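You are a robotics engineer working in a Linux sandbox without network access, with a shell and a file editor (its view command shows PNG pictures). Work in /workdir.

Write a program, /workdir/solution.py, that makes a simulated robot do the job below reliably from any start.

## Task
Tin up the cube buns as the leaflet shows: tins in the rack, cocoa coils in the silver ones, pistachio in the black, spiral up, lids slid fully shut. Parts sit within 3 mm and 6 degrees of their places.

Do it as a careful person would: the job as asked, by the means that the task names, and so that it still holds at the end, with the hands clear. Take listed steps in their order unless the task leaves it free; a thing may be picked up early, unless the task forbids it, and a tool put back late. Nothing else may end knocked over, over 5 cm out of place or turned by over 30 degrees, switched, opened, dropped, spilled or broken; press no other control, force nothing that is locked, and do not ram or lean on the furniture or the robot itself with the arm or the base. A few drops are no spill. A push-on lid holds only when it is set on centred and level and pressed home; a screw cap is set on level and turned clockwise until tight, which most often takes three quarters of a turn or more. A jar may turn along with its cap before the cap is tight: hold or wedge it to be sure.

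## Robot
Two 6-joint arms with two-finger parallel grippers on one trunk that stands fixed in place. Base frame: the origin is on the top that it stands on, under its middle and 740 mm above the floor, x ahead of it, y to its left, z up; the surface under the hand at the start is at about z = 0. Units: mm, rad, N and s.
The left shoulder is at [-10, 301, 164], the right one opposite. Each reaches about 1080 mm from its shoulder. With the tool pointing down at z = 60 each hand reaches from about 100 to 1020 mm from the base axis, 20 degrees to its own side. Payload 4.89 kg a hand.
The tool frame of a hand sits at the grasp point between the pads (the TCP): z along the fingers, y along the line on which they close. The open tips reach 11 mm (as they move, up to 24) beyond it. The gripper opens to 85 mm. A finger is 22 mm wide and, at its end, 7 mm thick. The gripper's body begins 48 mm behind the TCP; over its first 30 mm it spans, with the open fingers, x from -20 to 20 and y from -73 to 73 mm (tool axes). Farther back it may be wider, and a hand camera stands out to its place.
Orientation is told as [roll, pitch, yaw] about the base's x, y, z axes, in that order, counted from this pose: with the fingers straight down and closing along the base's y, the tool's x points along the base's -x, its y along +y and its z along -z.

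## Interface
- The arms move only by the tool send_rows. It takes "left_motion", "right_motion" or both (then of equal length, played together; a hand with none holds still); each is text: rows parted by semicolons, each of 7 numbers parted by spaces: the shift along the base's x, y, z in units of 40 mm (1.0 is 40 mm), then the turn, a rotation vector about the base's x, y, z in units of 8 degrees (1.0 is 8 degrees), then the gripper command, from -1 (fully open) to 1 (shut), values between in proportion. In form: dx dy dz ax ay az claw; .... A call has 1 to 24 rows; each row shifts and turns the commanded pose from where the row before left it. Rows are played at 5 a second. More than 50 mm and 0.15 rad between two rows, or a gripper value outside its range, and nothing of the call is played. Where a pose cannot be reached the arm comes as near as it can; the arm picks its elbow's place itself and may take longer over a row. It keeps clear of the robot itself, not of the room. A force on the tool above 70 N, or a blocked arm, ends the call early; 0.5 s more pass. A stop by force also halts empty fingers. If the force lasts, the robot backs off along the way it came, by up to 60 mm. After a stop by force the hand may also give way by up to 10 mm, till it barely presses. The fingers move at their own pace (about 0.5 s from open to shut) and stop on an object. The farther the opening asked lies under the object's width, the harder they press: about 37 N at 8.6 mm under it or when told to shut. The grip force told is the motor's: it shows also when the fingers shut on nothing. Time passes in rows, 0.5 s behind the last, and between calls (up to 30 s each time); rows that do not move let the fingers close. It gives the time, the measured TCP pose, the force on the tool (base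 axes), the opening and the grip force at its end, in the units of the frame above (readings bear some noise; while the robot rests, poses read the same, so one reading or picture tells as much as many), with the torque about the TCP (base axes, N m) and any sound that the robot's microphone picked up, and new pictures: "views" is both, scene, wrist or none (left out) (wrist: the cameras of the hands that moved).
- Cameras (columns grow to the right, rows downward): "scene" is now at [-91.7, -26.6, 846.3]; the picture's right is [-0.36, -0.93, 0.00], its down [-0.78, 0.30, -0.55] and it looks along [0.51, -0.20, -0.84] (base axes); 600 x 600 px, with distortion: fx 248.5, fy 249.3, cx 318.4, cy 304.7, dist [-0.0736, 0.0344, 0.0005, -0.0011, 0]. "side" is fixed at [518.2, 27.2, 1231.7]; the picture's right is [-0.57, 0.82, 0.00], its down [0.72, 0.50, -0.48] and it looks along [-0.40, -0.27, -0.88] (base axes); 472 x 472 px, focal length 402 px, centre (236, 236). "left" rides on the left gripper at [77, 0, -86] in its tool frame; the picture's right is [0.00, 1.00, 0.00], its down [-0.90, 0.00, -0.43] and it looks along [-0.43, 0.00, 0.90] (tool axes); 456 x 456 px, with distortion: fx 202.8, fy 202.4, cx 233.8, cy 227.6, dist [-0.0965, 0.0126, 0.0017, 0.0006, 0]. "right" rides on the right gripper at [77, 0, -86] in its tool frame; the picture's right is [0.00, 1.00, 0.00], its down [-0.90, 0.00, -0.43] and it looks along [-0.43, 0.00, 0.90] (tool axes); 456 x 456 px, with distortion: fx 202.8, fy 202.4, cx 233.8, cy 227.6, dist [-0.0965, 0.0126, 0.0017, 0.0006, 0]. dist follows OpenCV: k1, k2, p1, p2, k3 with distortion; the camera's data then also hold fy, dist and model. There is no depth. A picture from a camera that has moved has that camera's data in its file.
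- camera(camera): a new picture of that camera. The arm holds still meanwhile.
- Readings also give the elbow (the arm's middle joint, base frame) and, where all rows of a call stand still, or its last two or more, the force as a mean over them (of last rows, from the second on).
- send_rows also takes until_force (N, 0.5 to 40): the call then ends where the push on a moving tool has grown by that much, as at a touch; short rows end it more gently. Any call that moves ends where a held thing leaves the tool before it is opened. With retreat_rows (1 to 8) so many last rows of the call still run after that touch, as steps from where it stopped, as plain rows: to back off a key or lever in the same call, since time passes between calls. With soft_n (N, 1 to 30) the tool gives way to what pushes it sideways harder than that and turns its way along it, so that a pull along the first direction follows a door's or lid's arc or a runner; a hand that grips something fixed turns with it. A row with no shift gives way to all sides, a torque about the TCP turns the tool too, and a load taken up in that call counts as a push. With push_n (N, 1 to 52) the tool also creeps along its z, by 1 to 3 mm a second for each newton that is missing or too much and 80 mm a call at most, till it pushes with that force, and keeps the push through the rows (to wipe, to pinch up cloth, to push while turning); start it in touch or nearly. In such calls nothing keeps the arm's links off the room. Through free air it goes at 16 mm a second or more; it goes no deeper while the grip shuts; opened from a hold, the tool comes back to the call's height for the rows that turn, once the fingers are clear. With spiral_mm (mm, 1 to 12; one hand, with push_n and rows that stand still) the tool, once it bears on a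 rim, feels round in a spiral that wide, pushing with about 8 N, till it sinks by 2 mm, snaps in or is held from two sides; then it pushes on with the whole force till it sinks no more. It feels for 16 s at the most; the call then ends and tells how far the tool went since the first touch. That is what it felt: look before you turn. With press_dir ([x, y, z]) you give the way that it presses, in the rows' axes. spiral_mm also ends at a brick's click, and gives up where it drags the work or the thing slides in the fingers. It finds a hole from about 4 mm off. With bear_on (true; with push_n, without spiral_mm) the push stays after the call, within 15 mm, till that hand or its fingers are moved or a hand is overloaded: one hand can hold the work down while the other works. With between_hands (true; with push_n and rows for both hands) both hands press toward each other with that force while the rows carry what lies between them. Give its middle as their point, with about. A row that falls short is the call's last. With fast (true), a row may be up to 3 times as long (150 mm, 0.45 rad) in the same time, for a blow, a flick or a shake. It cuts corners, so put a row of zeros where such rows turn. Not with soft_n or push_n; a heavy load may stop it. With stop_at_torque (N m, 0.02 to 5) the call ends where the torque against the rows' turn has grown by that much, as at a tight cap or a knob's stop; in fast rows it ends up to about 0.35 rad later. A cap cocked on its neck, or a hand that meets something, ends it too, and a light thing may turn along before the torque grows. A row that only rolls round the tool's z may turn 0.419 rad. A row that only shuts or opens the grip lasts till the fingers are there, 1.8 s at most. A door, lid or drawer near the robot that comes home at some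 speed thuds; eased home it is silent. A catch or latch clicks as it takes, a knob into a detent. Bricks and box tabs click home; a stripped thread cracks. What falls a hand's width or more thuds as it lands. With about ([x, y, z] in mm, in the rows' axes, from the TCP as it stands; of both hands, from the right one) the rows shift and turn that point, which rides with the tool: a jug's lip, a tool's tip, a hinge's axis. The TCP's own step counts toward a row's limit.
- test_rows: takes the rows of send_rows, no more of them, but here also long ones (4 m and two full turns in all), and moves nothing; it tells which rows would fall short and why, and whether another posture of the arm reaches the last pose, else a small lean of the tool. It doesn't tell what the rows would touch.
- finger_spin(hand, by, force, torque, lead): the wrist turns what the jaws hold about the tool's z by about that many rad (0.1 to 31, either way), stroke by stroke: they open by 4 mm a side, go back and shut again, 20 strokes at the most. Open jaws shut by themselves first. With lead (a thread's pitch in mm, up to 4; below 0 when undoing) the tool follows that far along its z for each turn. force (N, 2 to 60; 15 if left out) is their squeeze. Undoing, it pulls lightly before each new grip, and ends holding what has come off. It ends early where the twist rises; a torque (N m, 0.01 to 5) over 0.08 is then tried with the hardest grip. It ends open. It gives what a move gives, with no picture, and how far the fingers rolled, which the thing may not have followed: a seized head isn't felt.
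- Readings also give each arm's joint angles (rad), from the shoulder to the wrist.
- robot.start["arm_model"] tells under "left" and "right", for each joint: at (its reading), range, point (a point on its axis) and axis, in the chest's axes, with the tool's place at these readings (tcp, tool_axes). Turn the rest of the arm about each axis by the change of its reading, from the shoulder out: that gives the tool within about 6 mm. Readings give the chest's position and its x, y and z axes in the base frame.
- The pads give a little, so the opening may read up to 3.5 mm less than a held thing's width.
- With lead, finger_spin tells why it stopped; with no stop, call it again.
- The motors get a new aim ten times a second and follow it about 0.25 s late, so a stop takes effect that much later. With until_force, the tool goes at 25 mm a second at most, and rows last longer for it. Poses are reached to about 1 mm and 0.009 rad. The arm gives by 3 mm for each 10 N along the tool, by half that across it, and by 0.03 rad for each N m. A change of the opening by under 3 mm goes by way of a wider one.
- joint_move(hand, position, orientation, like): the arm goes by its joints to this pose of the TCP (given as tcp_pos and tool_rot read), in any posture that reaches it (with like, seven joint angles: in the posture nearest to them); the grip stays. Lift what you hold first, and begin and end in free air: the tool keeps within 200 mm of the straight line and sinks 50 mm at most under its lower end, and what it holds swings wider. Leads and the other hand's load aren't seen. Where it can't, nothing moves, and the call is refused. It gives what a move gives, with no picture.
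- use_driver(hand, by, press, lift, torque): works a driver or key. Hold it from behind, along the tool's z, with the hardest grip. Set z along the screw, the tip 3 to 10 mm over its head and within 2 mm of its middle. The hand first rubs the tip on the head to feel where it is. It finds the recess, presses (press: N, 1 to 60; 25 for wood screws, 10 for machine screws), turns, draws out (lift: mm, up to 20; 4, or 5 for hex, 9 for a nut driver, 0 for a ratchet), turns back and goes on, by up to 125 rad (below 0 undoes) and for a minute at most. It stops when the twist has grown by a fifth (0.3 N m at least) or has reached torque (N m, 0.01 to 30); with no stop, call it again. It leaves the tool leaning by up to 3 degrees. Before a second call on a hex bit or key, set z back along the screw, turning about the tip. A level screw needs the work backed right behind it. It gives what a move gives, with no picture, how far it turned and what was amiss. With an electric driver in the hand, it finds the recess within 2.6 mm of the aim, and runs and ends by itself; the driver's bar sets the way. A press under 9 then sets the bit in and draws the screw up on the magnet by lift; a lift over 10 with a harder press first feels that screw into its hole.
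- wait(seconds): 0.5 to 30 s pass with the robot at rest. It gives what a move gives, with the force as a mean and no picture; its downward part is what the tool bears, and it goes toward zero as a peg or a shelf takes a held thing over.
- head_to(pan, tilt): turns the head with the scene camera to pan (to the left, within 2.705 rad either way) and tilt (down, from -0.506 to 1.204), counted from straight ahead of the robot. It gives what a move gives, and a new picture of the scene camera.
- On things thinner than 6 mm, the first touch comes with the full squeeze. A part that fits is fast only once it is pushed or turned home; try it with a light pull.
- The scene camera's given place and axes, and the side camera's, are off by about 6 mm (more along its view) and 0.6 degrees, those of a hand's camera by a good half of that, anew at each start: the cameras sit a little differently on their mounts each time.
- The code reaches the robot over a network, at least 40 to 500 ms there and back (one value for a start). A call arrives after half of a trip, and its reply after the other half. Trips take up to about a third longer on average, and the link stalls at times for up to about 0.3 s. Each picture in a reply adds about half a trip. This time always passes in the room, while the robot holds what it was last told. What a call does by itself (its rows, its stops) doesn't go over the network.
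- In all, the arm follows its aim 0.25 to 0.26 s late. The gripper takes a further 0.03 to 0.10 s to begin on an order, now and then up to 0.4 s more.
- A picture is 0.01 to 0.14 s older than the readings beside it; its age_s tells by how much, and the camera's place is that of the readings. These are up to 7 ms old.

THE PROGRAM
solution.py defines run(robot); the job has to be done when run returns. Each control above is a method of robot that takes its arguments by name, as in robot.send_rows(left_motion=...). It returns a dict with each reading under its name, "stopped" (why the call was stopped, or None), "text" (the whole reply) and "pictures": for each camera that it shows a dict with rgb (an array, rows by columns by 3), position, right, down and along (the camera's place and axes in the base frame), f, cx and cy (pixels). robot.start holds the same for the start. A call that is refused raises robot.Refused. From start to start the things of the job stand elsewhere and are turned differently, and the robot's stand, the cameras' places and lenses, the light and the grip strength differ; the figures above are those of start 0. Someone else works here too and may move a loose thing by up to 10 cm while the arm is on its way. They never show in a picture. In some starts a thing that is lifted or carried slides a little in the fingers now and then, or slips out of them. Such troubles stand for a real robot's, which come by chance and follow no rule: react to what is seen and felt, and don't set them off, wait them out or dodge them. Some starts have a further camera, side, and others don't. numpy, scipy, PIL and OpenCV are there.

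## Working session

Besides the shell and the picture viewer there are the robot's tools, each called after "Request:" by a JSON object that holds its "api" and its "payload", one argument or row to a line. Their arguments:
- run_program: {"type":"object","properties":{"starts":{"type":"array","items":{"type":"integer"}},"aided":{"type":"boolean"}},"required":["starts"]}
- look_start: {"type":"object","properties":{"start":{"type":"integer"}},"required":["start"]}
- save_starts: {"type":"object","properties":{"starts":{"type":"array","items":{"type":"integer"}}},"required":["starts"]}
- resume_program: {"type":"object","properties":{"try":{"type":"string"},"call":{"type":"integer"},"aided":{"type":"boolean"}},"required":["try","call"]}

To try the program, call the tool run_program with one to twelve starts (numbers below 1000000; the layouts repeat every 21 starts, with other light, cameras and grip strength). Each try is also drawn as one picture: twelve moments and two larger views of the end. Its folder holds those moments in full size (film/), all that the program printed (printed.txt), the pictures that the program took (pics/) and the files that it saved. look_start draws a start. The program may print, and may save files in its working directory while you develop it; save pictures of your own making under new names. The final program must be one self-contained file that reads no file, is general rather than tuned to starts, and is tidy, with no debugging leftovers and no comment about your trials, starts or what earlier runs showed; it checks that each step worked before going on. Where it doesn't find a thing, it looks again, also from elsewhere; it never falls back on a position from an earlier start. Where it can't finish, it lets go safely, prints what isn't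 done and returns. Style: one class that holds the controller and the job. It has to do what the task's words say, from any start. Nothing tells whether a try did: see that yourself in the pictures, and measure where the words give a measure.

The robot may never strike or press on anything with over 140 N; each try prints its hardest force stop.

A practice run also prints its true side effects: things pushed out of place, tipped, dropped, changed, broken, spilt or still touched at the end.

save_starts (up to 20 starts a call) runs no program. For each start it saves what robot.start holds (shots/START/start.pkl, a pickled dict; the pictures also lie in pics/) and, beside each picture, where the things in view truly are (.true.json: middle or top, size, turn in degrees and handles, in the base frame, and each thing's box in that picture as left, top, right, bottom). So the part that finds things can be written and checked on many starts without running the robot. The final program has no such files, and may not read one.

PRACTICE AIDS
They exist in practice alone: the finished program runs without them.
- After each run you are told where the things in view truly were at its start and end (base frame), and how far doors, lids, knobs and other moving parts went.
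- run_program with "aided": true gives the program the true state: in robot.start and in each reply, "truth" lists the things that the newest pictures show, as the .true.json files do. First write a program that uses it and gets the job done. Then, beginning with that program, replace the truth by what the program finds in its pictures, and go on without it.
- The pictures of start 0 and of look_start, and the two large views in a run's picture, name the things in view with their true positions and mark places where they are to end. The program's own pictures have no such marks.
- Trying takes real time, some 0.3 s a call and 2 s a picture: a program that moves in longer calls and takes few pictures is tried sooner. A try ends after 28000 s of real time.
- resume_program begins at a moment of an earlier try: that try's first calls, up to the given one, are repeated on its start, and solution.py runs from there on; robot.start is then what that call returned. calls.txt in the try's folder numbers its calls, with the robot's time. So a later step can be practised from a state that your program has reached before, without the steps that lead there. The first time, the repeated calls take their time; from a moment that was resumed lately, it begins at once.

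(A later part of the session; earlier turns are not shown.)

```bash
cd /workdir; wc -l buns.py; sed -n 1,420p buns.py
```

```text
1417 buns.py
"""Tin up the cube buns: four tins into the rack, a dough coil into each, and a lid slid onto each.

All things are found by fitting edge models to the pictures of the hand cameras, which are
calibrated on the rack first. Poses are 4 x 4 matrices in the base frame, in mm; angles are in degrees.
"""
from contextlib import suppress
from itertools import product
from types import SimpleNamespace as Record

import cv2
import numpy as np
from scipy.ndimage import maximum_filter, maximum_filter1d, uniform_filter1d
from scipy.spatial.transform import Rotation


def at(x=0.0, y=0.0, z=0.0, yaw=0.0):
    c, s = np.cos(np.radians(yaw)), np.sin(np.radians(yaw))
    return np.array([[c, -s, 0, x], [s, c, 0, y], [0, 0, 1, z], [0, 0, 0, 1.0]])


def turned(x=0.0, y=0.0, z=0.0):
    pose = np.eye(4)
    pose[:3, :3] = cv2.Rodrigues(np.radians([x, y, z]).astype(float))[0]
    return pose


def at_height(pose, z):
    return at(z=z - pose[2, 3]) @ pose


def apply(pose, points):
    return np.asarray(points) @ pose[:3, :3].T + pose[:3, 3]


def inverse(pose):
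    return np.linalg.inv(pose)


def size(vectors):
    return np.linalg.norm(vectors, axis=-1)


def wrap(angle, period=360.0):
    return (angle + period / 2) % period - period / 2


def split(pose):
    """Lean (a level rotation vector) and yaw of a pose."""
    x, y, z = pose[:3, 2]
    towards = np.arctan2(y, x)
    lean = np.degrees(np.arctan2(np.hypot(x, y), z)) * np.array([-np.sin(towards), np.cos(towards), 0])
    flat = turned(*-lean) @ pose
    return lean, np.degrees(np.arctan2(flat[1, 0], flat[0, 0]))


def tilt(pose):
    return np.degrees(np.arccos(np.clip(pose[2, 2], -1, 1)))


def change(start, end):
    """Shift and rotation vector from one pose to another."""
    return end[:3, 3] - start[:3, 3], Rotation.from_matrix(end[:3, :3] @ start[:3, :3].T).as_rotvec(degrees=True)


def about(point, turn):
    return at(*point) @ turn @ at(*-np.asarray(point))


def corners(*boxes):
    return np.array([corner for box in boxes for corner in product(*zip(*box))], float)


def ring(z, *quadrant, x=0.0, y=0.0):
    """Closed level outline, mirrored from the corners of one quadrant."""
    half = list(quadrant) + [(-a, b) for a, b in quadrant[::-1]]
    return [(x + a, y + b, z) for a, b in half + [(-a, -b) for a, b in half] + half[:1]]


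def pieces(step, *lines):
    """Middles and half lengths of the short pieces that make up some polylines."""
    found = []
    for line in map(np.array, lines):
        for a, b in zip(line, line[1:]):
            count = int(round(size(b - a) / step))
            found += [(a + (b - a) * (k + 0.5) / count, (b - a) / count / 2) for k in range(count)]
    return np.array(found).transpose(1, 0, 2)


def walls(inner, outer, low, high, x=0.0, y=0.0):
    sides = ((inner, outer), (-outer, -inner))
    return ([((x + a, y - outer, low), (x + b, y + outer, high)) for a, b in sides]
            + [((x - outer, y + a, low), (x + outer, y + b, high)) for a, b in sides])


# The robot
HANDS = ("left", "right")
SIDE = {"left": 1, "right": -1}
DOWN = np.diag([-1.0, 1.0, -1.0, 1.0])
UP = np.array([0, 0, 1.0])
OPEN = 85.0
LOST = "the held thing left the tool"
WRIST, WRIST_LINK, WRIST_OFFSET, WRIST_RADIUS = 242.0, 100.0, 133.0, 62.0
SHOULDER = [((-58, -58, 0), (58, 58, 230)), ((0, -60, 104), (205, 60, 226))]
SURVEY = ((270, 720, 30), (450, 600, 0), (450, 380, 0), (450, 130, 0), (430, -120, 0), (330, -330, 0), (210, -130, 0), (210, 110, 0))
RACK_VIEWS = ((-90, 40, 90), (90, 40, 90), (60, 9, 0), (-60, 9, 180), (0, -10, 40), (0, -10, 140))
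ABOVE_ALL, NEAR_BASE = 310.0, 180.0

# The things. Sort 0 is silver or cocoa, sort 1 is black or pistachio; the slots take them in turn.
KINDS = ("tin", "coil", "lid")
SLOTS = [at(x, 9, 3) for x in (-132, -44, 44, 132)]
RIM, FLOOR, LID_FOOT, LID_START, LID_SHUT = 56.0, 4.0, 51.0, -49.0, 1.0
POURING, LEAFLET_DEPTH = 125.0, 195.0
COIL_RADIUS, COIL_HEIGHT, COIL_SHOULDER, SPIRAL_PITCH, SPIRAL_HEIGHT = 21.2, 27.1, 4.2, 9.3, 26.4
MIDDLE = {"tin": (0, 0, 28), "coil": (0, 0, 13.5), "lid": (0, -4, 4), "rack": (0, 0, 12), "leaflet": (0, 0, 0)}
TIN_MOUTH = [ring(56.1, (32, 20.3), (27, 27.7)), ring(56.1, (25.5, 23.5), (23.5, 25.5)), ring(5, (24.4, 24.4))]
EDGES = {
    "tin": pieces(9, *TIN_MOUTH, ring(1.5, (27.9, 25.5), (25.5, 27.9))),
    "tumbled tin": pieces(9, *TIN_MOUTH, ring(1, (27.4, 25), (25, 27.4)),
                          *([(x, y, 3), (x, y, 51)] for x, y in product((-27.6, 27.6), repeat=2))),
    "lid": pieces(8, ring(6.8, (34.9, 29), y=-2.5), [(-34.9, 26.5, 6.8), (-34.9, 31.8, 9.2), (34.9, 31.8, 9.2), (34.9, 26.5, 6.8)],
                  *([(x, -31.5, 0), (x, 23, 0)] for x in (-34.8, 34.8)), [(-16, -28.5, 7.6), (16, -28.5, 7.6)],
                  *([(-16, y, 7), (-16, y, 24.7), (16, y, 24.7), (16, y, 7)] for y in (-31.2, -28.7))),
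    "rack": pieces(14, ring(3.3, (179.5, 46.5)), *(ring(z, (a, b), (b, a), x=slot[0, 3], y=slot[1, 3]) for slot in SLOTS
                                                   for z, a, b in ((28.3, 31.1, 27), (3.3, 29.15, 26)))),
    "leaflet": pieces(25, ring(0, (210, 148.5), y=148.5)),
}
OPAQUE = {
    "tin": walls(25.8, 27.8, 1, 56) + [((-27, -27, 1), (27, 27, 4)), ((26, -22, 54), (32, 22, 56)), ((-32, -22, 54), (-26, 22, 56))],
    "coil": [((-19, -10, 0), (19, 10, 26)), ((-10, -19, 0), (10, 19, 26)), ((-15, -15, 0), (15, 15, 26))],
    "lid": [((-35, -31.5, 5), (35, 27, 6.8)), ((-16, -31.5, 5), (16, -28.5, 25)),
            ((33, -31.5, 0), (35, 23, 6)), ((-35, -31.5, 0), (-33, 23, 6))],
    "rack": [box for slot in SLOTS for box in walls(29.2, 31.1, 3, 28, *slot[:2, 3])],
}
BULK = {
    "tin": [((-32, -28, 0), (32, 28, 56))],
    "coil": [((-21, -9, 0), (21, 9, 27)), ((-9, -21, 0), (9, 21, 27)), ((-16, -16, 0), (16, 16, 27))],
    "lid": [((-35, -31.5, 0), (35, 31.5, 9)), ((-16, -31.5, 0), (16, -28.5, 25))],
    "rack": [((-180, -47, 0), (180, 47, 3))] + [apply(slot, ((-32, -32, -3), (32, 32, 26))) for slot in SLOTS],
    "leaflet": [((-210, 0, -150), (210, 297, 0))],
    "wall": [((0, -2000, 0), (500, 2000, 2000))],
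    "pole": [((-50, -48, 0), (48, 48, 55)), ((-110, -27, 92), (73, 27, 112)), ((-60, -25, 0), (15, 25, 500))],
    "base": [((-72, -45, 0), (72, 45, 60)), ((-45, -72, 0), (45, 72, 60)), ((-56, -56, 0), (56, 56, 230))],
}
# The ways in which a thing can lie, the usual one first, each with the turns about the vertical to try.
RESTS = {
    "tin": [(at(), np.arange(0, 180, 7.5)), (turned(x=180), np.arange(0, 180, 7.5)),
            (turned(x=90), np.arange(0, 360, 7.5)), (turned(y=86), np.arange(0, 360, 7.5))],
    "coil": [(at(), [0]), (turned(x=90), np.arange(0, 180, 12))],
    "lid": [(at(), np.arange(0, 360, 7.5)), (turned(x=194), np.arange(0, 360, 7.5)), (turned(x=90), np.arange(0, 360, 7.5))],
    "rack": [(at(), np.arange(-120, -60, 1.5))],
    "leaflet": [(turned(x=63.1), np.arange(-110, -70, 1.0))],
}
# A lid, or a tin that has tumbled, looks much the same after these turns.
LOOK_ALIKES = {
    "tin": [about(MIDDLE["tin"], turned(*face) @ at(yaw=yaw))
            for face in ((0, 0), (180, 0), (90, 0), (-90, 0), (0, 90), (0, -90)) for yaw in (0, 90)],
    "lid": [at(), at(y=-4, yaw=180)],
}
# The ways in which a part can lean on something else.
LEANS = {kind: [(turned(*angle * np.array(axis)), np.arange(0, 360, 7.5)) for angle in angles for axis in axes]
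         for kind, angles, axes in (("tin", (35, 60, 120, 150), ((1, 0), (0, 1))), ("coil", (25, 50), ((1, 0),)),
                                    ("lid", (25, 45, 65), ((1, 0), (-1, 0), (0, 1), (0, -1))))}
# The ways to pinch a part that has tumbled: a frame on whose y the fingers close, how far past it they go, the width and a cost.
PINCHES = {
    "tin": [(at(z=28), 7, 56, 0), (at(z=28, yaw=90), 7, 60, 30), (at(z=28), -10, 56, 60), (at(z=28, yaw=90), -10, 60, 90)],
    "coil": [(at(z=13.5, yaw=yaw), 7, 42, 0) for yaw in range(0, 180, 15)]
    + [(at(z=13.5) @ turned(x=90), depth, 27, cost) for depth, cost in ((4, 60), (-8, 90))],
    "lid": [(at(0, -4, 4, 90), 7, 70, 0), (at(0, -20, 4, 90), 7, 70, 40), (at(0, 12, 4, 90), 7, 70, 40), (at(0, -4, 4), 7, 63, 120),
            (at(0, -30, 20), 7, 3, 30), (at(0, 24, 7) @ turned(x=90), 7, 4, 30)],
}

# Fitting: the spread allowed along and about three axes, and the score of a believable fit.
FIXED = (0, 0, 0, 0, 0, 0)
SLIDING = (20, 20, 0, 0, 0, 20)
SHIFTING = (20, 20, 20, 0, 0, 0)
LEVEL = (20, 20, 20, 0, 0, 20)
FREE = (20, 20, 10, 10, 10, 20)
SLIPPING = (6, 1, 6, 0, 0, 0)
SWINGING = (6, 1, 6, 0, 8, 0.5)
MOUNT_PLAY = (3, 3, 6, 0.4, 0.4, 0.4)
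GOOD = 0.62
CELL = 2.5


def edges(kind, pose, eye):
    """Edge pieces, in its own frame, of a thing seen from a point."""
    if kind != "coil":
        return EDGES["tumbled tin" if kind == "tin" and tilt(pose) > 30 else kind]
    eye = apply(inverse(pose), eye)
    spread = np.arccos(min(1, COIL_RADIUS / (size(eye[:2]) + 1e-6)))
    angle = np.arctan2(eye[1], eye[0]) + np.r_[spread, -spread, (np.arange(24) + 0.5) * np.pi / 12]
    flanks, out = np.split(np.stack([np.cos(angle), np.sin(angle), 0 * angle], 1), [2])
    found = [(flank * COIL_RADIUS + UP * z, UP * 3.2) for flank in flanks for z in (7, 13.5, 20) if spread > 0.9]
    for sign, z in ((-1, COIL_SHOULDER), (1, COIL_HEIGHT - COIL_SHOULDER)):
        rise = -np.arctan((out @ eye - COIL_RADIUS) / (eye[2] - z + 1e-6))[:, None]
        middle = out * (COIL_RADIUS - COIL_SHOULDER * (1 - np.cos(rise))) + UP * (z + COIL_SHOULDER * np.sin(rise))
        keep = sign * rise[:, 0] > 0
        found += zip(middle[keep], 2.7 * np.cross(UP, out)[keep])
    return np.array(found).transpose(1, 0, 2)


def grounded(kind, pose):
    """The pose, raised or lowered till the thing touches the table."""
    return pose if kind == "leaflet" else at(z=-apply(pose, corners(*BULK[kind]))[:, 2].min()) @ pose


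def centre(thing):
    return apply(thing.pose, MIDDLE[thing.kind])


def tip_reach(gap):
    return np.interp(gap, [0, 15, 34, 43, 56, 70, 85], [24, 24.6, 23.1, 22.3, 19.9, 16, 10.9])


def finger_boxes(gap):
    """What hides the view of a hand's camera, in the tool frame."""
    tip = tip_reach(gap)
    return [((-22, -75, -75), (22, 75, -54))] + [
        np.sort([(-wide, side * (gap / 2 + inner), tip - far), (wide, side * (gap / 2 + outer), tip - near)], axis=0)
        for side in (-1, 1) for near, far, wide, inner, outer in ((-1, 38, 11.5, 0.5, 9), (20, 55, 13, 6, 19), (48, 75, 19, 4, 34))]


def hand_points(gap):
    """Points on the outside of the fingers, the gripper and its camera, in the tool frame."""
    tip = tip_reach(gap)
    fingers = [(x * wide, y * (gap / 2 + thick), tip - back) for x in (-1, 0, 1) for y in (-1, 1)
               for back, wide, thick in ((0, 11, 0), (0, 11, 8), (18, 11, 10), (34, 11, 17), (46, 18, 31), (70, 20, 33))]
    body = [(x, y, z) for x, y, _ in ring(0, (42, 17), (17, 42))[1:] for z in (-75, -130, -190)]
    return np.r_[fingers, body, corners(((60, -25, -115), (100, 25, -72)))]


class Baker:
    """Moves the arms, finds the things and does the job. A step that fails raises RuntimeError."""

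    def __init__(self, robot):
        self.robot = robot
        self.read = robot.start
        chest = np.array(robot.start["chest position"][:2])
        self.base = {hand: chest + robot.start["arm_model"][hand]["point"][0][:2] for hand in HANDS}
        self.aim = {hand: self.tool(hand) for hand in HANDS}
        self.gap = {hand: OPEN for hand in HANDS}
        self.parked = {hand: False for hand in HANDS}
        self.rig = {hand: inverse(self.frame(robot.start["pictures"][hand])) @ self.tool(hand) for hand in HANDS}
        self.mount = {hand: at() for hand in HANDS}
        self.sharpness = {hand: 0.55 for hand in HANDS}
        self.hand = HANDS[0]
        self.wall = Record(kind="wall", pose=at(x=650), slot=None)
        self.things = [self.wall, Record(kind="pole", pose=at(), slot=None)]
        self.things += [Record(kind="base", pose=at(*self.base[hand]), slot=None) for hand in HANDS]
        self.rack = None
        self.rack_score = 0.45
        self.rack_lost = False
        self.askew = set()
        self.searches = dict.fromkeys(KINDS, 0)
        self.spots = []
        self.scenery = np.zeros((0, 2))
        self.spoiled = []
        self.illusions = []
        self.safe_x = 400.0

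    # ---------------------------------------------------------------- Moving

    def tool(self, hand):
        pose = at(*self.read[hand + "_tcp_pos"])
        pose[:3, :3] = Rotation.from_euler("xyz", self.read[hand + "_tool_rot"]).as_matrix()
        return pose @ DOWN

    def width(self):
        return self.read[self.hand + "_gripper_width"]

    def bearing(self, hand, pose):
        """Direction of the arm and distance of its wrist from its base."""
        x, y = apply(pose, (0, 0, -WRIST))[:2] - self.base[hand]
        radius = np.hypot(x, y)
        return np.degrees(np.arctan2(y, x) + SIDE[hand] * np.arcsin(min(1, WRIST_OFFSET / radius))), radius

    def roll(self, hand, pose):
        return wrap(split(pose @ DOWN)[1] - self.bearing(hand, pose)[0])

    def posed(self, place, lean=(0, 0, 0), roll=0.0):
        pose = at(*place) @ turned(*lean)
        return pose @ at(yaw=self.bearing(self.hand, pose @ DOWN)[0] + roll) @ DOWN

    def rows(self, path, step, turn):
        rows, claw = [], 1 - 2 * self.gap[self.hand] / OPEN
        for start, end in zip([self.aim[self.hand]] + path, path):
            shift, spin = change(start, end)
            count = int(max(1, np.ceil(size(shift) / step), np.ceil(size(spin) / turn)))
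            rows += [" ".join(f"{value:.5f}" for value in (*shift / count / 40, *spin / count / 8, claw))] * count
        return rows

    def follow(self, *path, gap=None, step=48.0, rest=0, **guard):
        """Move the working hand through the poses; returns why the move ended early, if it did."""
        hand, path = self.hand, list(path) or [self.aim[self.hand]]
        if gap is not None:
            self.gap[hand] = float(np.clip(gap, 0, OPEN))
        rows = self.rows(path + path[-1:] * rest, step, 8.3)
        self.parked[hand] = False
        for first in range(0, len(rows), 24):
            self.read = self.robot.send_rows(**{hand + "_motion": ";".join(rows[first:first + 24])}, **guard)
            why = self.read["stopped"] or next((key for key in self.read if "out of reach" in key), None)
            if why or "push_n" in guard:
                self.aim[hand] = self.tool(hand)
                if why and LOST in why:
                    raise RuntimeError(LOST)
                return why
        shift, spin = change(path[-1], self.tool(hand))
        trust = 1.0 if size(shift) > 12 else 0.25
        self.aim[hand] = at(*shift * trust) @ about(path[-1][:3, 3], turned(*spin * trust)) @ path[-1]
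        return "the hand fell short" if size(shift) > 12 else None

    def go(self, *path, **how):
        why = self.follow(*path, **how)
        if why:
            raise RuntimeError(why)

    def shift(self, x=0.0, y=0.0, z=0.0, **how):
        return self.follow(at(x, y, z) @ self.aim[self.hand], **how)

    def settle(self, *path, within=0.8):
        """Bring the measured pose, not just the aim, to the end of a path; a touch ends it."""
        why = self.follow(*path, until_force=7)
        for _ in range(4):
            miss = change(self.tool(self.hand), path[-1])[0]
            if why or size(miss) < within:
                break
            why = self.shift(*0.7 * miss, until_force=7)
        return why

    def ascent(self, pose, height):
        """Poses from a pose up to a height: straight up, but outward where the arm would meet its own base."""
        rise, out = max(0, height - pose[2, 3]), pose[:2, 3] - self.base[self.hand]
        extra = min(NEAR_BASE - size(out), rise - 30)
        return [at(z=30) @ pose, at(*out / size(out) * extra, rise) @ pose] if extra > 0 else [at(z=rise) @ pose]

    def rise(self, height):
        """Lift the hand; where the robot's own body is in the way, it steps aside first."""
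        start = self.aim[self.hand]
        for distance, yaw in [(0, 0), *product((25, 60), range(0, 360, 45))]:
            aside = at(*distance * at(yaw=yaw)[:2, 0]) @ start
            path = self.ascent(aside, height)
            clear = not distance or self.room(apply(aside, hand_points(self.width()))).min() > 5
            if clear and self.possible([aside, at(z=(path[-1] - aside)[2, 3] / 3) @ aside] + path[-1:]):
                with suppress(RuntimeError):
                    if distance:
                        self.follow(aside, until_force=6)
                    self.follow(*path)
                return

    def track(self, start, end):
        """Way-points in the plane that bend round the arms' bases and the camera's pole."""
        along = np.linspace(0, size(end - start), int(size(end - start) / 10) + 2)
        points = np.linspace(start, end, len(along))
        for middle, radius in [(self.base[h], 300 if h == self.hand else 220) for h in HANDS] + [(np.zeros(2), 190)]:
            far = size(points - middle) + 1e-6
            wanted = np.minimum(radius, np.minimum(far[0] + along, far[-1] + along[-1] - along))
            points = middle + (points - middle) * (np.maximum(far, wanted) / far)[:, None]
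        return points

    def drawn_in(self, pose):
        """The pose, drawn back till hand and wrist can pass the leaflets."""
        front = max(pose[0, 3], apply(pose, (0, 0, -WRIST))[0] - 60)
        return pose if pose[2, 3] > ABOVE_ALL - 10 else at(x=min(0, self.safe_x - front)) @ pose

    def route(self, goal, height):
        """Poses up to the height, across in front of the leaflets and down to the goal; higher where a load tilts."""
        hand, start = self.hand, self.aim[self.hand]
        path, descent = self.ascent(start, height), self.ascent(goal, height)[::-1]
        shift, turn = change(path[-1], descent[0])
        if size(shift) > 130 or size(turn) > 20:
            a, b = self.drawn_in(path[-1]), self.drawn_in(descent[0])
            path.append(a)
            points = self.track(a[:2, 3], b[:2, 3])
            along = np.r_[0, np.cumsum(size(np.diff(points, axis=0)) + 1e-6)]
            leans, rolls = [split(pose @ DOWN)[0] for pose in (a, b)], [self.roll(hand, pose) for pose in (a, b)]
            swing = np.hypot(rolls[1] - rolls[0] + self.bearing(hand, b)[0] - self.bearing(hand, a)[0], size(leans[1] - leans[0]))
            for t in np.linspace(0, 1, int(max(along[-1] / 44, swing / 7.5)) + 2)[1:]:
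                place = [np.interp(t * along[-1], along, points[:, k]) for k in (0, 1)] + [a[2, 3] + t * (b[2, 3] - a[2, 3])]
                pose = self.posed(place, leans[0] + t * (leans[1] - leans[0]), rolls[0] + t * (rolls[1] - rolls[0]))
                dip = min(tilt(pose @ inverse(a)), tilt(pose @ inverse(b)), 45)
                path.append(at(z=dip) @ pose)
        path += descent + [goal]
        return [pose for pose, before in zip(path, [start] + path) if not np.allclose(pose, before, atol=1e-3)] or [goal]

    def travel(self, goal, height=0.0, **how):
        """Go to a pose in free air; where the arm cuts a bend short, go on from there."""
        for skipped in range(4):
            why = self.follow(*self.route(goal, height)[skipped:] or [goal], **how)
            if not why or self.read["stopped"] or size(self.read[self.hand + "_contact_force"]) > 10:
                break
        if why:
            raise RuntimeError(why)

    def possible(self, poses):
        """Whether the robot says that the working hand can get to all these poses."""
        with suppress(self.robot.Refused):
            reply = self.robot.test_rows(**{self.hand + "_motion": ";".join(self.rows(poses, 4000, 180))})
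            return "fall short" not in reply["text"]
        return False

    def reachable(self, goal, height=0.0):
        """Whether the working hand can get to a pose from the height over it, with some play to all sides."""
        *between, top = self.ascent(goal, height)
        path = self.route(top, height)
        path = [path[i] for i in np.unique(np.linspace(0, len(path) - 1, 11).round().astype(int))]
        middle = between[0] if between else at(z=(top - goal)[2, 3] / 2) @ goal
        return self.possible(path + [at(x, y, z) @ pose for pose, z in ((top, 4), (middle, 0), (goal, -4))
                                     for x, y in ((8, 0), (0, 8), (-8, 0), (0, -8))])

    def swung(self, angle):
        return self.posed((*self.base[self.hand] + 380 * at(yaw=SIDE[self.hand] * angle)[:2, 0], ABOVE_ALL + 20))

    def use(self, hand):
        """Swing the other arm round to the back and this one to the front."""
        self.hand = other = HANDS[hand == "left"]
        if not self.parked[other]:
            x, y = self.aim[other][:2, 3] - self.base[other]
            angle = np.clip(np.degrees(np.arctan2(SIDE[other] * y, x)), -40, 146)
            self.travel(self.swung(angle), 110, gap=OPEN)
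            self.go(*map(self.swung, np.linspace(angle, 146, int((146 - angle) / 7) + 2)[1:]))
```

```bash
cd /workdir; sed -n 420,760p buns.py
```

```text
            self.go(*map(self.swung, np.linspace(angle, 146, int((146 - angle) / 7) + 2)[1:]))
            self.parked[other] = True
        self.hand = hand
        if self.parked[hand]:
            self.go(*map(self.swung, np.linspace(146, 0, 22)[1:]))

    # ---------------------------------------------------------------- Seeing

    def frame(self, picture):
        frame = at(*picture["position"])
        frame[:3, :3] = Rotation.from_matrix(np.transpose([picture[axis] for axis in ("right", "down", "along")])).as_matrix()
        return frame

    def look(self):
        """A view from the working hand's camera."""
        picture = self.robot.camera(camera=self.hand)["pictures"][self.hand]
        frame, image = self.frame(picture), cv2.GaussianBlur(np.ascontiguousarray(picture["rgb"]), (0, 0), 0.6)
        shoulder = at(*self.base[self.hand], yaw=self.bearing(self.hand, self.tool(self.hand))[0] - 90 * SIDE[self.hand])
        view = Record(hand=self.hand, frame=frame, tool=frame @ self.rig[self.hand], image=image, fingers=finger_boxes(self.width()),
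                      shoulder=shoulder,
                      focal=np.array([picture["f"], picture["fy"]]), centre=np.array([picture["cx"], picture["cy"]]),
                      dist=picture["dist"], table=np.median(image[:240:4, ::4], (0, 1)) + 4,
                      clear=np.pad(np.ones(np.subtract(image.shape[:2], 10), np.uint8), 5))
        for box in view.fingers:
            cv2.fillConvexPoly(view.clear, cv2.convexHull(self.pixels(view, apply(view.tool, corners(box))).round().astype(np.int32)), 0)
        return view

    def camera(self, view):
        return view.frame @ self.mount[view.hand]

    def eye(self, view):
        return self.camera(view)[:3, 3]

    def pixels(self, view, points):
        local = apply(inverse(self.camera(view)).astype(points.dtype), points)
        x, y = (np.clip(local[..., k] / np.maximum(local[..., 2], 1), -3, 3) for k in (0, 1))
        k1, k2, p1, p2 = map(float, view.dist[:4])
        square = np.minimum(x * x + y * y, 3)
        scale = 1 + square * (k1 + square * k2) + 2 * (p1 * y + p2 * x)
        return np.stack([x * scale + p2 * square, y * scale + p1 * square], -1) * view.focal + view.centre

    def sample(self, picture, pixels):
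        flat = pixels.reshape(-1, pixels.shape[-2], 2).astype(np.float32)
        return cv2.remap(picture, flat, None, cv2.INTER_LINEAR).reshape(pixels.shape[:-1] + picture.shape[2:])

    def unhidden(self, eye, points, pose, boxes):
        """Which points can be seen from the eye past the boxes of a thing in this pose."""
        back, boxes = inverse(pose), np.reshape(boxes, (-1, 2, 3))
        start = apply(back, points)[:, None]
        ray = apply(back, eye) - start + 1e-9
        a, b = (boxes[:, 0] + 0.3 - start) / ray, (boxes[:, 1] - 0.3 - start) / ray
        return ~(np.maximum(np.minimum(a, b).max(-1), 0) < np.minimum(np.maximum(a, b).min(-1), 1)).any(1)

    def shows(self, view, points, thing):
        """Which of a thing's points a view shows."""
        pixels = self.pixels(view, points)
        keep = ((pixels > 5) & (pixels < np.subtract(view.image.shape[1::-1], 6))).all(1)
        near = [t for t in self.things if t is not thing and t.kind in OPAQUE
                and size((t.pose - thing.pose)[:2, 3]) < (220 if "rack" in (t.kind, thing.kind) else 110)]
        if thing.kind in OPAQUE and thing.kind != "coil":
            near.append(thing)
        for pose, boxes in [(view.tool, view.fingers), (view.shoulder, SHOULDER)] + [(t.pose, OPAQUE[t.kind]) for t in near]:
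            if keep.any():
                keep[keep] = self.unhidden(self.eye(view), points[keep], pose, boxes)
        return keep

    def visible(self, thing, view):
        """The edge pieces of a thing that a view shows, in the base frame."""
        middle, half = edges(thing.kind, thing.pose, self.eye(view))
        middle, half = apply(thing.pose, middle), half @ thing.pose[:3, :3].T
        keep = self.shows(view, middle, thing) & (size(self.pixels(view, middle + half) - self.pixels(view, middle - half)) > 1.5)
        return middle[keep], half[keep]

    def contrasts(self, view, middle, half, reach, by_hue):
        """Offsets and strengths of the picture's edges across some edge pieces, and the pixels that they move for each mm."""
        line = self.pixels(view, middle[:, None] + half[:, None] * np.linspace(-0.8, 0.8, 5)[:, None])
        across = (line[:, -1] - line[:, 0])[:, ::-1] * (1, -1)
        across /= size(across)[:, None]
        slope = np.einsum("nij,nj->ni", self.pixels(view, middle[:, None] + np.eye(3)) - line[:, 2:3], across)
        count = int(reach * size(slope).max() / 0.7) + 7
        steps = np.arange(-count, count + 1) * 0.7
        colour = self.sample(view.image, line[:, :, None] + across[:, None, None] * steps[:, None]).mean(1, dtype=np.float32)
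        rise, around = np.gradient(colour, 0.7, axis=1), uniform_filter1d(colour, 7, axis=1) + 1
        if by_hue:
            rise = 1.7 * rise - around * ((rise * around).sum(2) / size(around) ** 2)[..., None]
        rise = size(rise)
        floor = 0.05 * (size(around) + 30) + 0.25 * maximum_filter1d(rise, 9, axis=1)
        left, here, right = rise[:, :-2], rise[:, 1:-1], rise[:, 2:]
        strength = ((here > left) & (here >= right)) * here ** 2 / (here ** 2 + floor[:, 1:-1] ** 2)
        offset = steps[1:-1] + 0.35 * (right - left) / np.maximum(2 * here - left - right, 1e-6)
        best = np.argsort(-strength * np.exp(-(steps[1:-1] / steps[-1]) ** 2), axis=1)[:, :7]
        return np.take_along_axis(offset, best, 1), np.take_along_axis(strength, best, 1), slope

    def fit(self, group, views, play, reach=3.0, axes=at(), mount_play=FIXED):
        """Move a group of things as a whole till its edges lie on those in the views; returns how well they do.

        The edges may be off by the reach at first. With some play in the mounts, the cameras are calibrated too."""
        spread, total = np.array(play + mount_play * 2, float), np.zeros(18)
        for width in np.geomspace(reach, 1.0, 3):
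            pivot = at(*centre(group[0]) - axes[:3, 3]) @ axes
            rows = []
            for view in views:
                middle, half = np.concatenate([self.visible(thing, view) for thing in group], axis=1)
                if len(middle) > 3:
                    offset, strength, slope = self.contrasts(view, middle, half, 2 * width, group[0].kind == "coil")
                    effect = np.zeros((len(middle), 3, 6))
                    for column, frame, sign in ((0, pivot, 1), (1 + HANDS.index(view.hand), self.camera(view), -1)):
                        local = sign * slope @ frame[:3, :3]
                        effect[:, column] = np.c_[local, np.radians(np.cross(apply(inverse(frame), middle), local))]
                    rows.append((offset, strength, size(slope), effect.reshape(-1, 18) * spread,
                                 np.full(len(middle), self.sharpness[view.hand])))
            if not rows:
                return 0.0
            offset, strength, scale, effect, usual = map(np.concatenate, zip(*rows))
            step = np.zeros(18)
            for share in np.geomspace(0.7, 0.2, 8):
                blur = np.hypot(0.6, scale * width * share)
                match = strength * np.exp(-0.5 * ((offset - (effect @ step)[:, None]) / blur[:, None]) ** 2)
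                weight = match.sum(1) / (match.sum(1) + 0.2) / (2 * blur) ** 2
                target = (match * offset).sum(1) / (match.sum(1) + 1e-9)
                step = np.linalg.solve(effect.T * weight @ effect + np.eye(18), effect.T @ (weight * target) - total)
            total += step
            move, *mounts = (at(*twist[:3]) @ turned(*twist[3:]) for twist in (step * spread).reshape(3, 6))
            for thing in group:
                thing.pose = pivot @ move @ inverse(pivot) @ thing.pose
            for hand, mount in zip(HANDS, mounts):
                self.mount[hand] = self.mount[hand] @ mount
        return match.max(1).sum() / (usual.sum() + 3)

    def fit_best(self, part, guesses, views, play, doubt, **how):
        """Fit a part from each guess and keep the result that is best when the doubt about its pose is counted."""
        results = []
        for part.pose in guesses:
            results.append((self.fit([part], views, play, **how), part.pose))
        score, part.pose = max(results, key=lambda result: result[0] - doubt(result[1]))
        return score

    def spiral(self, pose, view, span=6):
        """How clearly a view shows a spiral on top of a coil in this pose, and how far off its middle is."""
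        x, y = np.mgrid[-16:16.1:0.5, -16:16.1:0.5]
        wave = (np.exp(1j * (2 * np.pi * np.hypot(x, y) / SPIRAL_PITCH + np.arctan2(y, x))) * (np.hypot(x, y) < 16)).astype(np.complex64)
        x, y = np.mgrid[-16 - span:16.1 + span:0.5, -16 - span:16.1 + span:0.5]
        pixels = self.pixels(view, apply(pose, np.dstack([x, y, 0 * x + SPIRAL_HEIGHT])))
        top = np.log(self.sample(view.image, pixels).sum(2, dtype=np.float32) + 20)
        top = np.clip(top - cv2.GaussianBlur(top, (0, 0), 7), -0.3, 0.3)
        real, imaginary, power = (cv2.matchTemplate(a, b.copy(), cv2.TM_CCORR)
                                  for a, b in ((top, wave.real), (top, wave.imag), (top * top + 0.001, abs(wave))))
        match = np.dstack([real, imaginary]) / np.sqrt(power * abs(wave).sum() / 2)[..., None]
        match = cv2.resize(match, None, fx=5, fy=5, interpolation=cv2.INTER_CUBIC) @ (1, 1j)
        peak = np.unravel_index(abs(match).argmax(), match.shape)
        eccentric = 0.45 * np.exp(1j * (np.angle(match[peak]) - 0.45))
        return abs(match[peak]), np.array(peak) / 10 - 0.2 - span - (eccentric.real, eccentric.imag)

    def spirals(self, coil, pose, views):
        """The spiral's clearness and offset in each view that faces the coil's top."""
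        top = apply(pose, [(0, 0, SPIRAL_HEIGHT)])
        return [self.spiral(pose, view) for view in views
                if (self.eye(view) - top[0]) @ pose[:3, 2] > 0.25 * size(self.eye(view) - top[0]) and self.shows(view, top, coil)[0]]

    def orient(self, coil, views):
        """Turn a coil's pose so that its top is where the views show the spiral, or away from a plain end."""
        ends = [coil.pose, coil.pose @ about(MIDDLE["coil"], turned(x=180))]
        seen = [self.spirals(coil, pose, views) for pose in ends]
        end = int(np.argmax([max([clear for clear, _ in found], default=0.55) for found in seen]))
        coil.pose = ends[end]
        offsets = [offset for clear, offset in seen[end] if clear > 0.55]
        if offsets:
            x, y = np.degrees(np.mean(offsets, 0) / (SPIRAL_HEIGHT - MIDDLE["coil"][2]))
            coil.pose = coil.pose @ about(MIDDLE["coil"], turned(-y, x))

    def locate(self, part, views):
        """Fit a loose part freely; it is taken to be level, or on the table, where that fits about as well."""
        score = self.fit([part], views, FREE, 4)
        if part.kind == "coil":
            self.orient(part, views)
        elif score > 0.6 * GOOD and (part.kind == "lid" or tilt(part.pose) > 30):
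            first, margin = part.pose, 0.1 if part.kind == "lid" else 0.04
            self.fit_best(part, [first @ turn for turn in LOOK_ALIKES[part.kind]], views, FREE,
                          lambda pose: margin * (size(change(first, pose)[1]) > 45))
        level = about(centre(part), turned(*-split(part.pose)[0])) @ part.pose
        nearly_level = tilt(part.pose) < (7 if part.kind == "coil" else 10)
        options = [] if nearly_level and part.kind == "coil" else [(part.pose, SHIFTING, 0)]
        if nearly_level:
            options += [(level, LEVEL, 0.05)] + [(at_height(level, 0), SLIDING, 0.12)] * int(level[2, 3] < 4)
        results = []
        for part.pose, play, favour in options:
            results.append((self.fit([part], views, play, 2), favour, part.pose))
        score, _, part.pose = max(results, key=lambda result: result[0] + result[1])
        return score

    def believable(self, part):
        """The score that a part's fit has to reach; pistachio dough stands out little from wood."""
        return GOOD * (0.8 if (part.kind, part.sort) == ("coil", 1) else 1)

    def tint(self, part, views):
        """The colour of a part's top against that of the table, as logarithms of red, green and blue."""
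        spread, z = (4.0, RIM + 1) if part.kind == "tin" else (2.0, 20)
        points = apply(part.pose, [(x * spread, y * spread, z) for x, y in product(range(-5, 6), repeat=2)])
        colours = [np.log((self.sample(view.image, self.pixels(view, points)) + 4.0) / view.table)[self.shows(view, points, part)]
                   for view in views]
        return np.median(np.concatenate(colours + [np.zeros((1, 3))]), axis=0)

    def level_edges(self, views, z, low, shape):
        """Directions of the edges that the views agree on in a level plane, as doubled angles, and how well it was seen."""
        grid = np.dstack([*(np.indices(shape) * CELL + low[:, None, None]), np.full(shape, z)]).astype(np.float32)
        field, count = np.zeros(shape + (2,), np.float32), np.full(shape, 0.25, np.float32)
        for view in views:
            eye = self.eye(view)
            span = 1.45 * (eye[2] - z)
            box = tuple(slice(*np.clip((eye[k] - low[k] + (-span, span)) / CELL, 0, shape[k]).astype(int)) for k in (0, 1))
            if min(grid[box].shape[:2]) > 3:
                pixels = self.pixels(view, grid[box])
                flat = self.sample(view.image, pixels).astype(np.float32)
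                a, b = (cv2.Sobel(flat, -1, k, 1 - k, scale=0.125) for k in (0, 1))
                aa, bb, ab, light = (np.einsum("ijk,ijk->ij", *pair) for pair in ((a, a), (b, b), (a, b), (flat, flat)))
                weight = self.sample(view.clear, pixels) * np.clip(2.5 - 2.5 * size(grid[box][..., :2] - eye[:2]) / span, 0, 1)
                field[box] += np.dstack([bb - aa, -2 * ab]) * (weight / (aa + bb + (0.06 * (np.sqrt(light) + 30)) ** 2))[..., None]
                count[box] += weight
        return cv2.GaussianBlur(field / count[..., None], (0, 0), 0.7).transpose(2, 0, 1).copy(), count

    def candidates(self, kind, rests, views, low, high, count):
        """For each way to lie, the poses between two corners in which a thing's top edges fit the views best."""
        margin = 90 if kind in ("rack", "leaflet") else 25
        low, inner = np.array(low, float), (np.subtract(high, low) / CELL).astype(int)
        planes, found = {}, []
        for rest, yaws in rests:
            eye = (0.1, 0.1, 900)
            middle, half = edges(kind, rest, eye)
            middle, half = apply(rest, middle), half @ rest[:3, :3].T
            keep = self.unhidden(eye, middle, rest, OPAQUE.get(kind, []) * (kind != "coil"))
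            keep &= (abs(half[:, 2]) < 0.5 * size(half)) & (middle[:, 2] < 150)
            middle, half, levels = middle[keep], half[keep], (middle[keep, 2] / 4).round() * 4
            for z in set(levels) - set(planes):
                planes[z] = self.level_edges(views, z, low - margin * CELL, tuple(inner + 2 * margin))[0]
            best, turn = np.full(inner, -1, np.float32), np.zeros(inner)
            for yaw in yaws:
                score = np.zeros(inner, np.float32)
                cells = (apply(at(yaw=yaw), middle)[:, :2] / CELL).round().astype(int) + margin
                for (i, j), z, angle in zip(cells, levels, 2 * (np.arctan2(half[:, 1], half[:, 0]) + np.radians(yaw))):
                    for plane, share in zip(planes[z], (np.cos(angle), np.sin(angle))):
                        cv2.scaleAdd(plane[i:i + inner[0], j:j + inner[1]], share / len(middle), score, score)
                turn[score > best] = yaw
                best = np.maximum(best, score)
            peaks = sorted(map(tuple, np.argwhere((best == maximum_filter(best, 15)) & (best > 0.1))), key=lambda peak: -best[peak])
            poses = (at(*low + np.multiply(peak, CELL), yaw=turn[peak]) @ rest for peak in peaks[:40])
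            found += [pose for pose in poses if kind not in KINDS or self.vacant(kind, pose)][:count]
        return found

    # ---------------------------------------------------------------- Knowing where things are

    def parts(self, kind):
        return [thing for thing in self.things if thing.kind == kind]

    def filling(self, kind, slot):
        return next((part for part in self.parts(kind) if part.slot == slot), None)

    def forget(self, part):
        self.things = [thing for thing in self.things if thing is not part]

    def room(self, points, skip=()):
        """Distances from the points to the nearest thing but those skipped; negative inside one."""
        boxes = [(t.pose, *box) for t in self.things if not any(t is s for s in skip) for box in BULK[t.kind]]
        poses, low, high = map(np.array, zip(*boxes))
        local = (np.asarray(points) - poses[:, None, :3, 3]) @ poses[:, :3, :3]
        out = np.maximum(low[:, None] - local, local - high[:, None])
        return (size(np.maximum(out, 0)) + np.minimum(out.max(2), 0)).min(0)

    def vacant(self, kind, pose):
        """Whether a part could lie like this without being inside something known."""
        return self.room(apply(pose, 0.7 * corners(*BULK[kind]) + 0.3 * np.array(MIDDLE[kind]))).min() > 0 \
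            and self.room([apply(pose, MIDDLE[kind])])[0] > 0

    def nearest(self, views, point, count=6):
        return sorted(views, key=lambda view: size((self.eye(view) - point)[:2]))[:count]

    def look_from(self, poses, height=0.0, count=None):
        """Views from those of the poses that the working hand can get to and that offer a new viewpoint."""
        views = []
        for pose in poses:
            eye = (pose @ inverse(self.rig[self.hand]))[:3, 3]
            wanted = len(views) != count and all(size(eye - self.eye(view)) > 25 for view in views)
            if wanted and np.isfinite(self.strain(self.hand, pose, OPEN, (), 12)) and self.reachable(pose, height):
                self.travel(pose, height, gap=OPEN)
                views.append(self.look())
        return views

    def look_round(self, point, height, offsets, count):
        """Views with a point at these offsets from the hand, which is turned as little as need be."""
        roll = self.roll(self.hand, self.aim[self.hand])
        rolls = sorted((roll, 0, 60, -60, 130, -130), key=lambda other: abs(other - roll))
        turns = [self.aim[self.hand]] if tilt(self.aim[self.hand] @ DOWN) < 20 else []
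        poses = []
        for turn, (x, y) in product(turns + [self.posed((*point[:2], height), roll=roll) for roll in rolls], offsets):
            ahead = at(*point[:2], height, split(turn @ DOWN)[1]) @ at(x, y)
            poses.append(at(*ahead[:3, 3] - turn[:3, 3]) @ turn)
        return self.look_from(poses, min(height, 140), count)

    def look_at_end(self, part):
        """A view of one end of a part that lies on its side."""
        axis = at(*centre(part)[:2], 120, np.degrees(np.arctan2(*part.pose[1::-1, 2])))
        poses = [axis @ at(yaw=yaw) @ at(x, y) @ DOWN for yaw, x, y in
                 ((0, -70, 0), (180, -70, 0), (90, 77, 135), (90, 77, -135), (270, 77, 135), (270, 77, -135))]
        return self.look_from(sorted(poses, key=lambda pose: size(change(self.aim[self.hand], pose)[1])), 120, 1)

    def survey(self, hand, shift=0.0):
        self.use(hand)
        return self.look_from([at(x - shift, SIDE[hand] * (y - shift), ABOVE_ALL, SIDE[hand] * yaw) @ DOWN for x, y, yaw in SURVEY], ABOVE_ALL)

    def find_leaflets(self, views):
        """Leaflets stand before the back wall, at this station and the next ones; low moves keep in front of them."""
        found = [Record(kind="leaflet", pose=pose, slot=None)
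                 for pose in self.candidates("leaflet", RESTS["leaflet"], views, (380, -1100), (640, 1100), 20)]
        scores = [self.fit([leaflet], self.nearest(views, centre(leaflet), 8), SLIDING, 16) for leaflet in found]
        for score, leaflet in sorted(zip(scores, found), key=lambda pair: -pair[0]):
            if score > GOOD and all(size(centre(leaflet) - centre(other)) > 400 for other in self.parts("leaflet")):
                self.things.append(leaflet)
        if self.parts("leaflet"):
            self.safe_x = min(440, *(apply(t.pose, (x, 0, 0))[0] - 30 for t in self.parts("leaflet") for x in (-210, 210)))
            self.wall.pose = at(x=max(leaflet.pose[0, 3] for leaflet in self.parts("leaflet")) + LEAFLET_DEPTH)

    def assembly(self):
        return [self.rack] + [thing for thing in self.things if thing.slot is not None]

    def move_rack(self, pose):
        move = pose @ inverse(self.rack.pose)
        for thing in self.assembly():
            thing.pose = move @ thing.pose

    def find_rack(self, views):
        """Search the views for the rack and what is in it; returns whether it was found."""
        results = []
        for pose in self.candidates("rack", RESTS["rack"], views, (40, -560), (450, 560), 4):
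            if not self.rack:
                self.rack = Record(kind="rack", pose=pose, slot=None)
                self.things.append(self.rack)
            self.move_rack(pose)
            results.append((self.fit(self.assembly(), self.nearest(views, centre(self.rack)), SLIDING, 6), self.rack.pose))
        score, pose = max(results, key=lambda result: result[0], default=(0, None))
        if results:
            self.move_rack(pose)
        return score > 0.5
```

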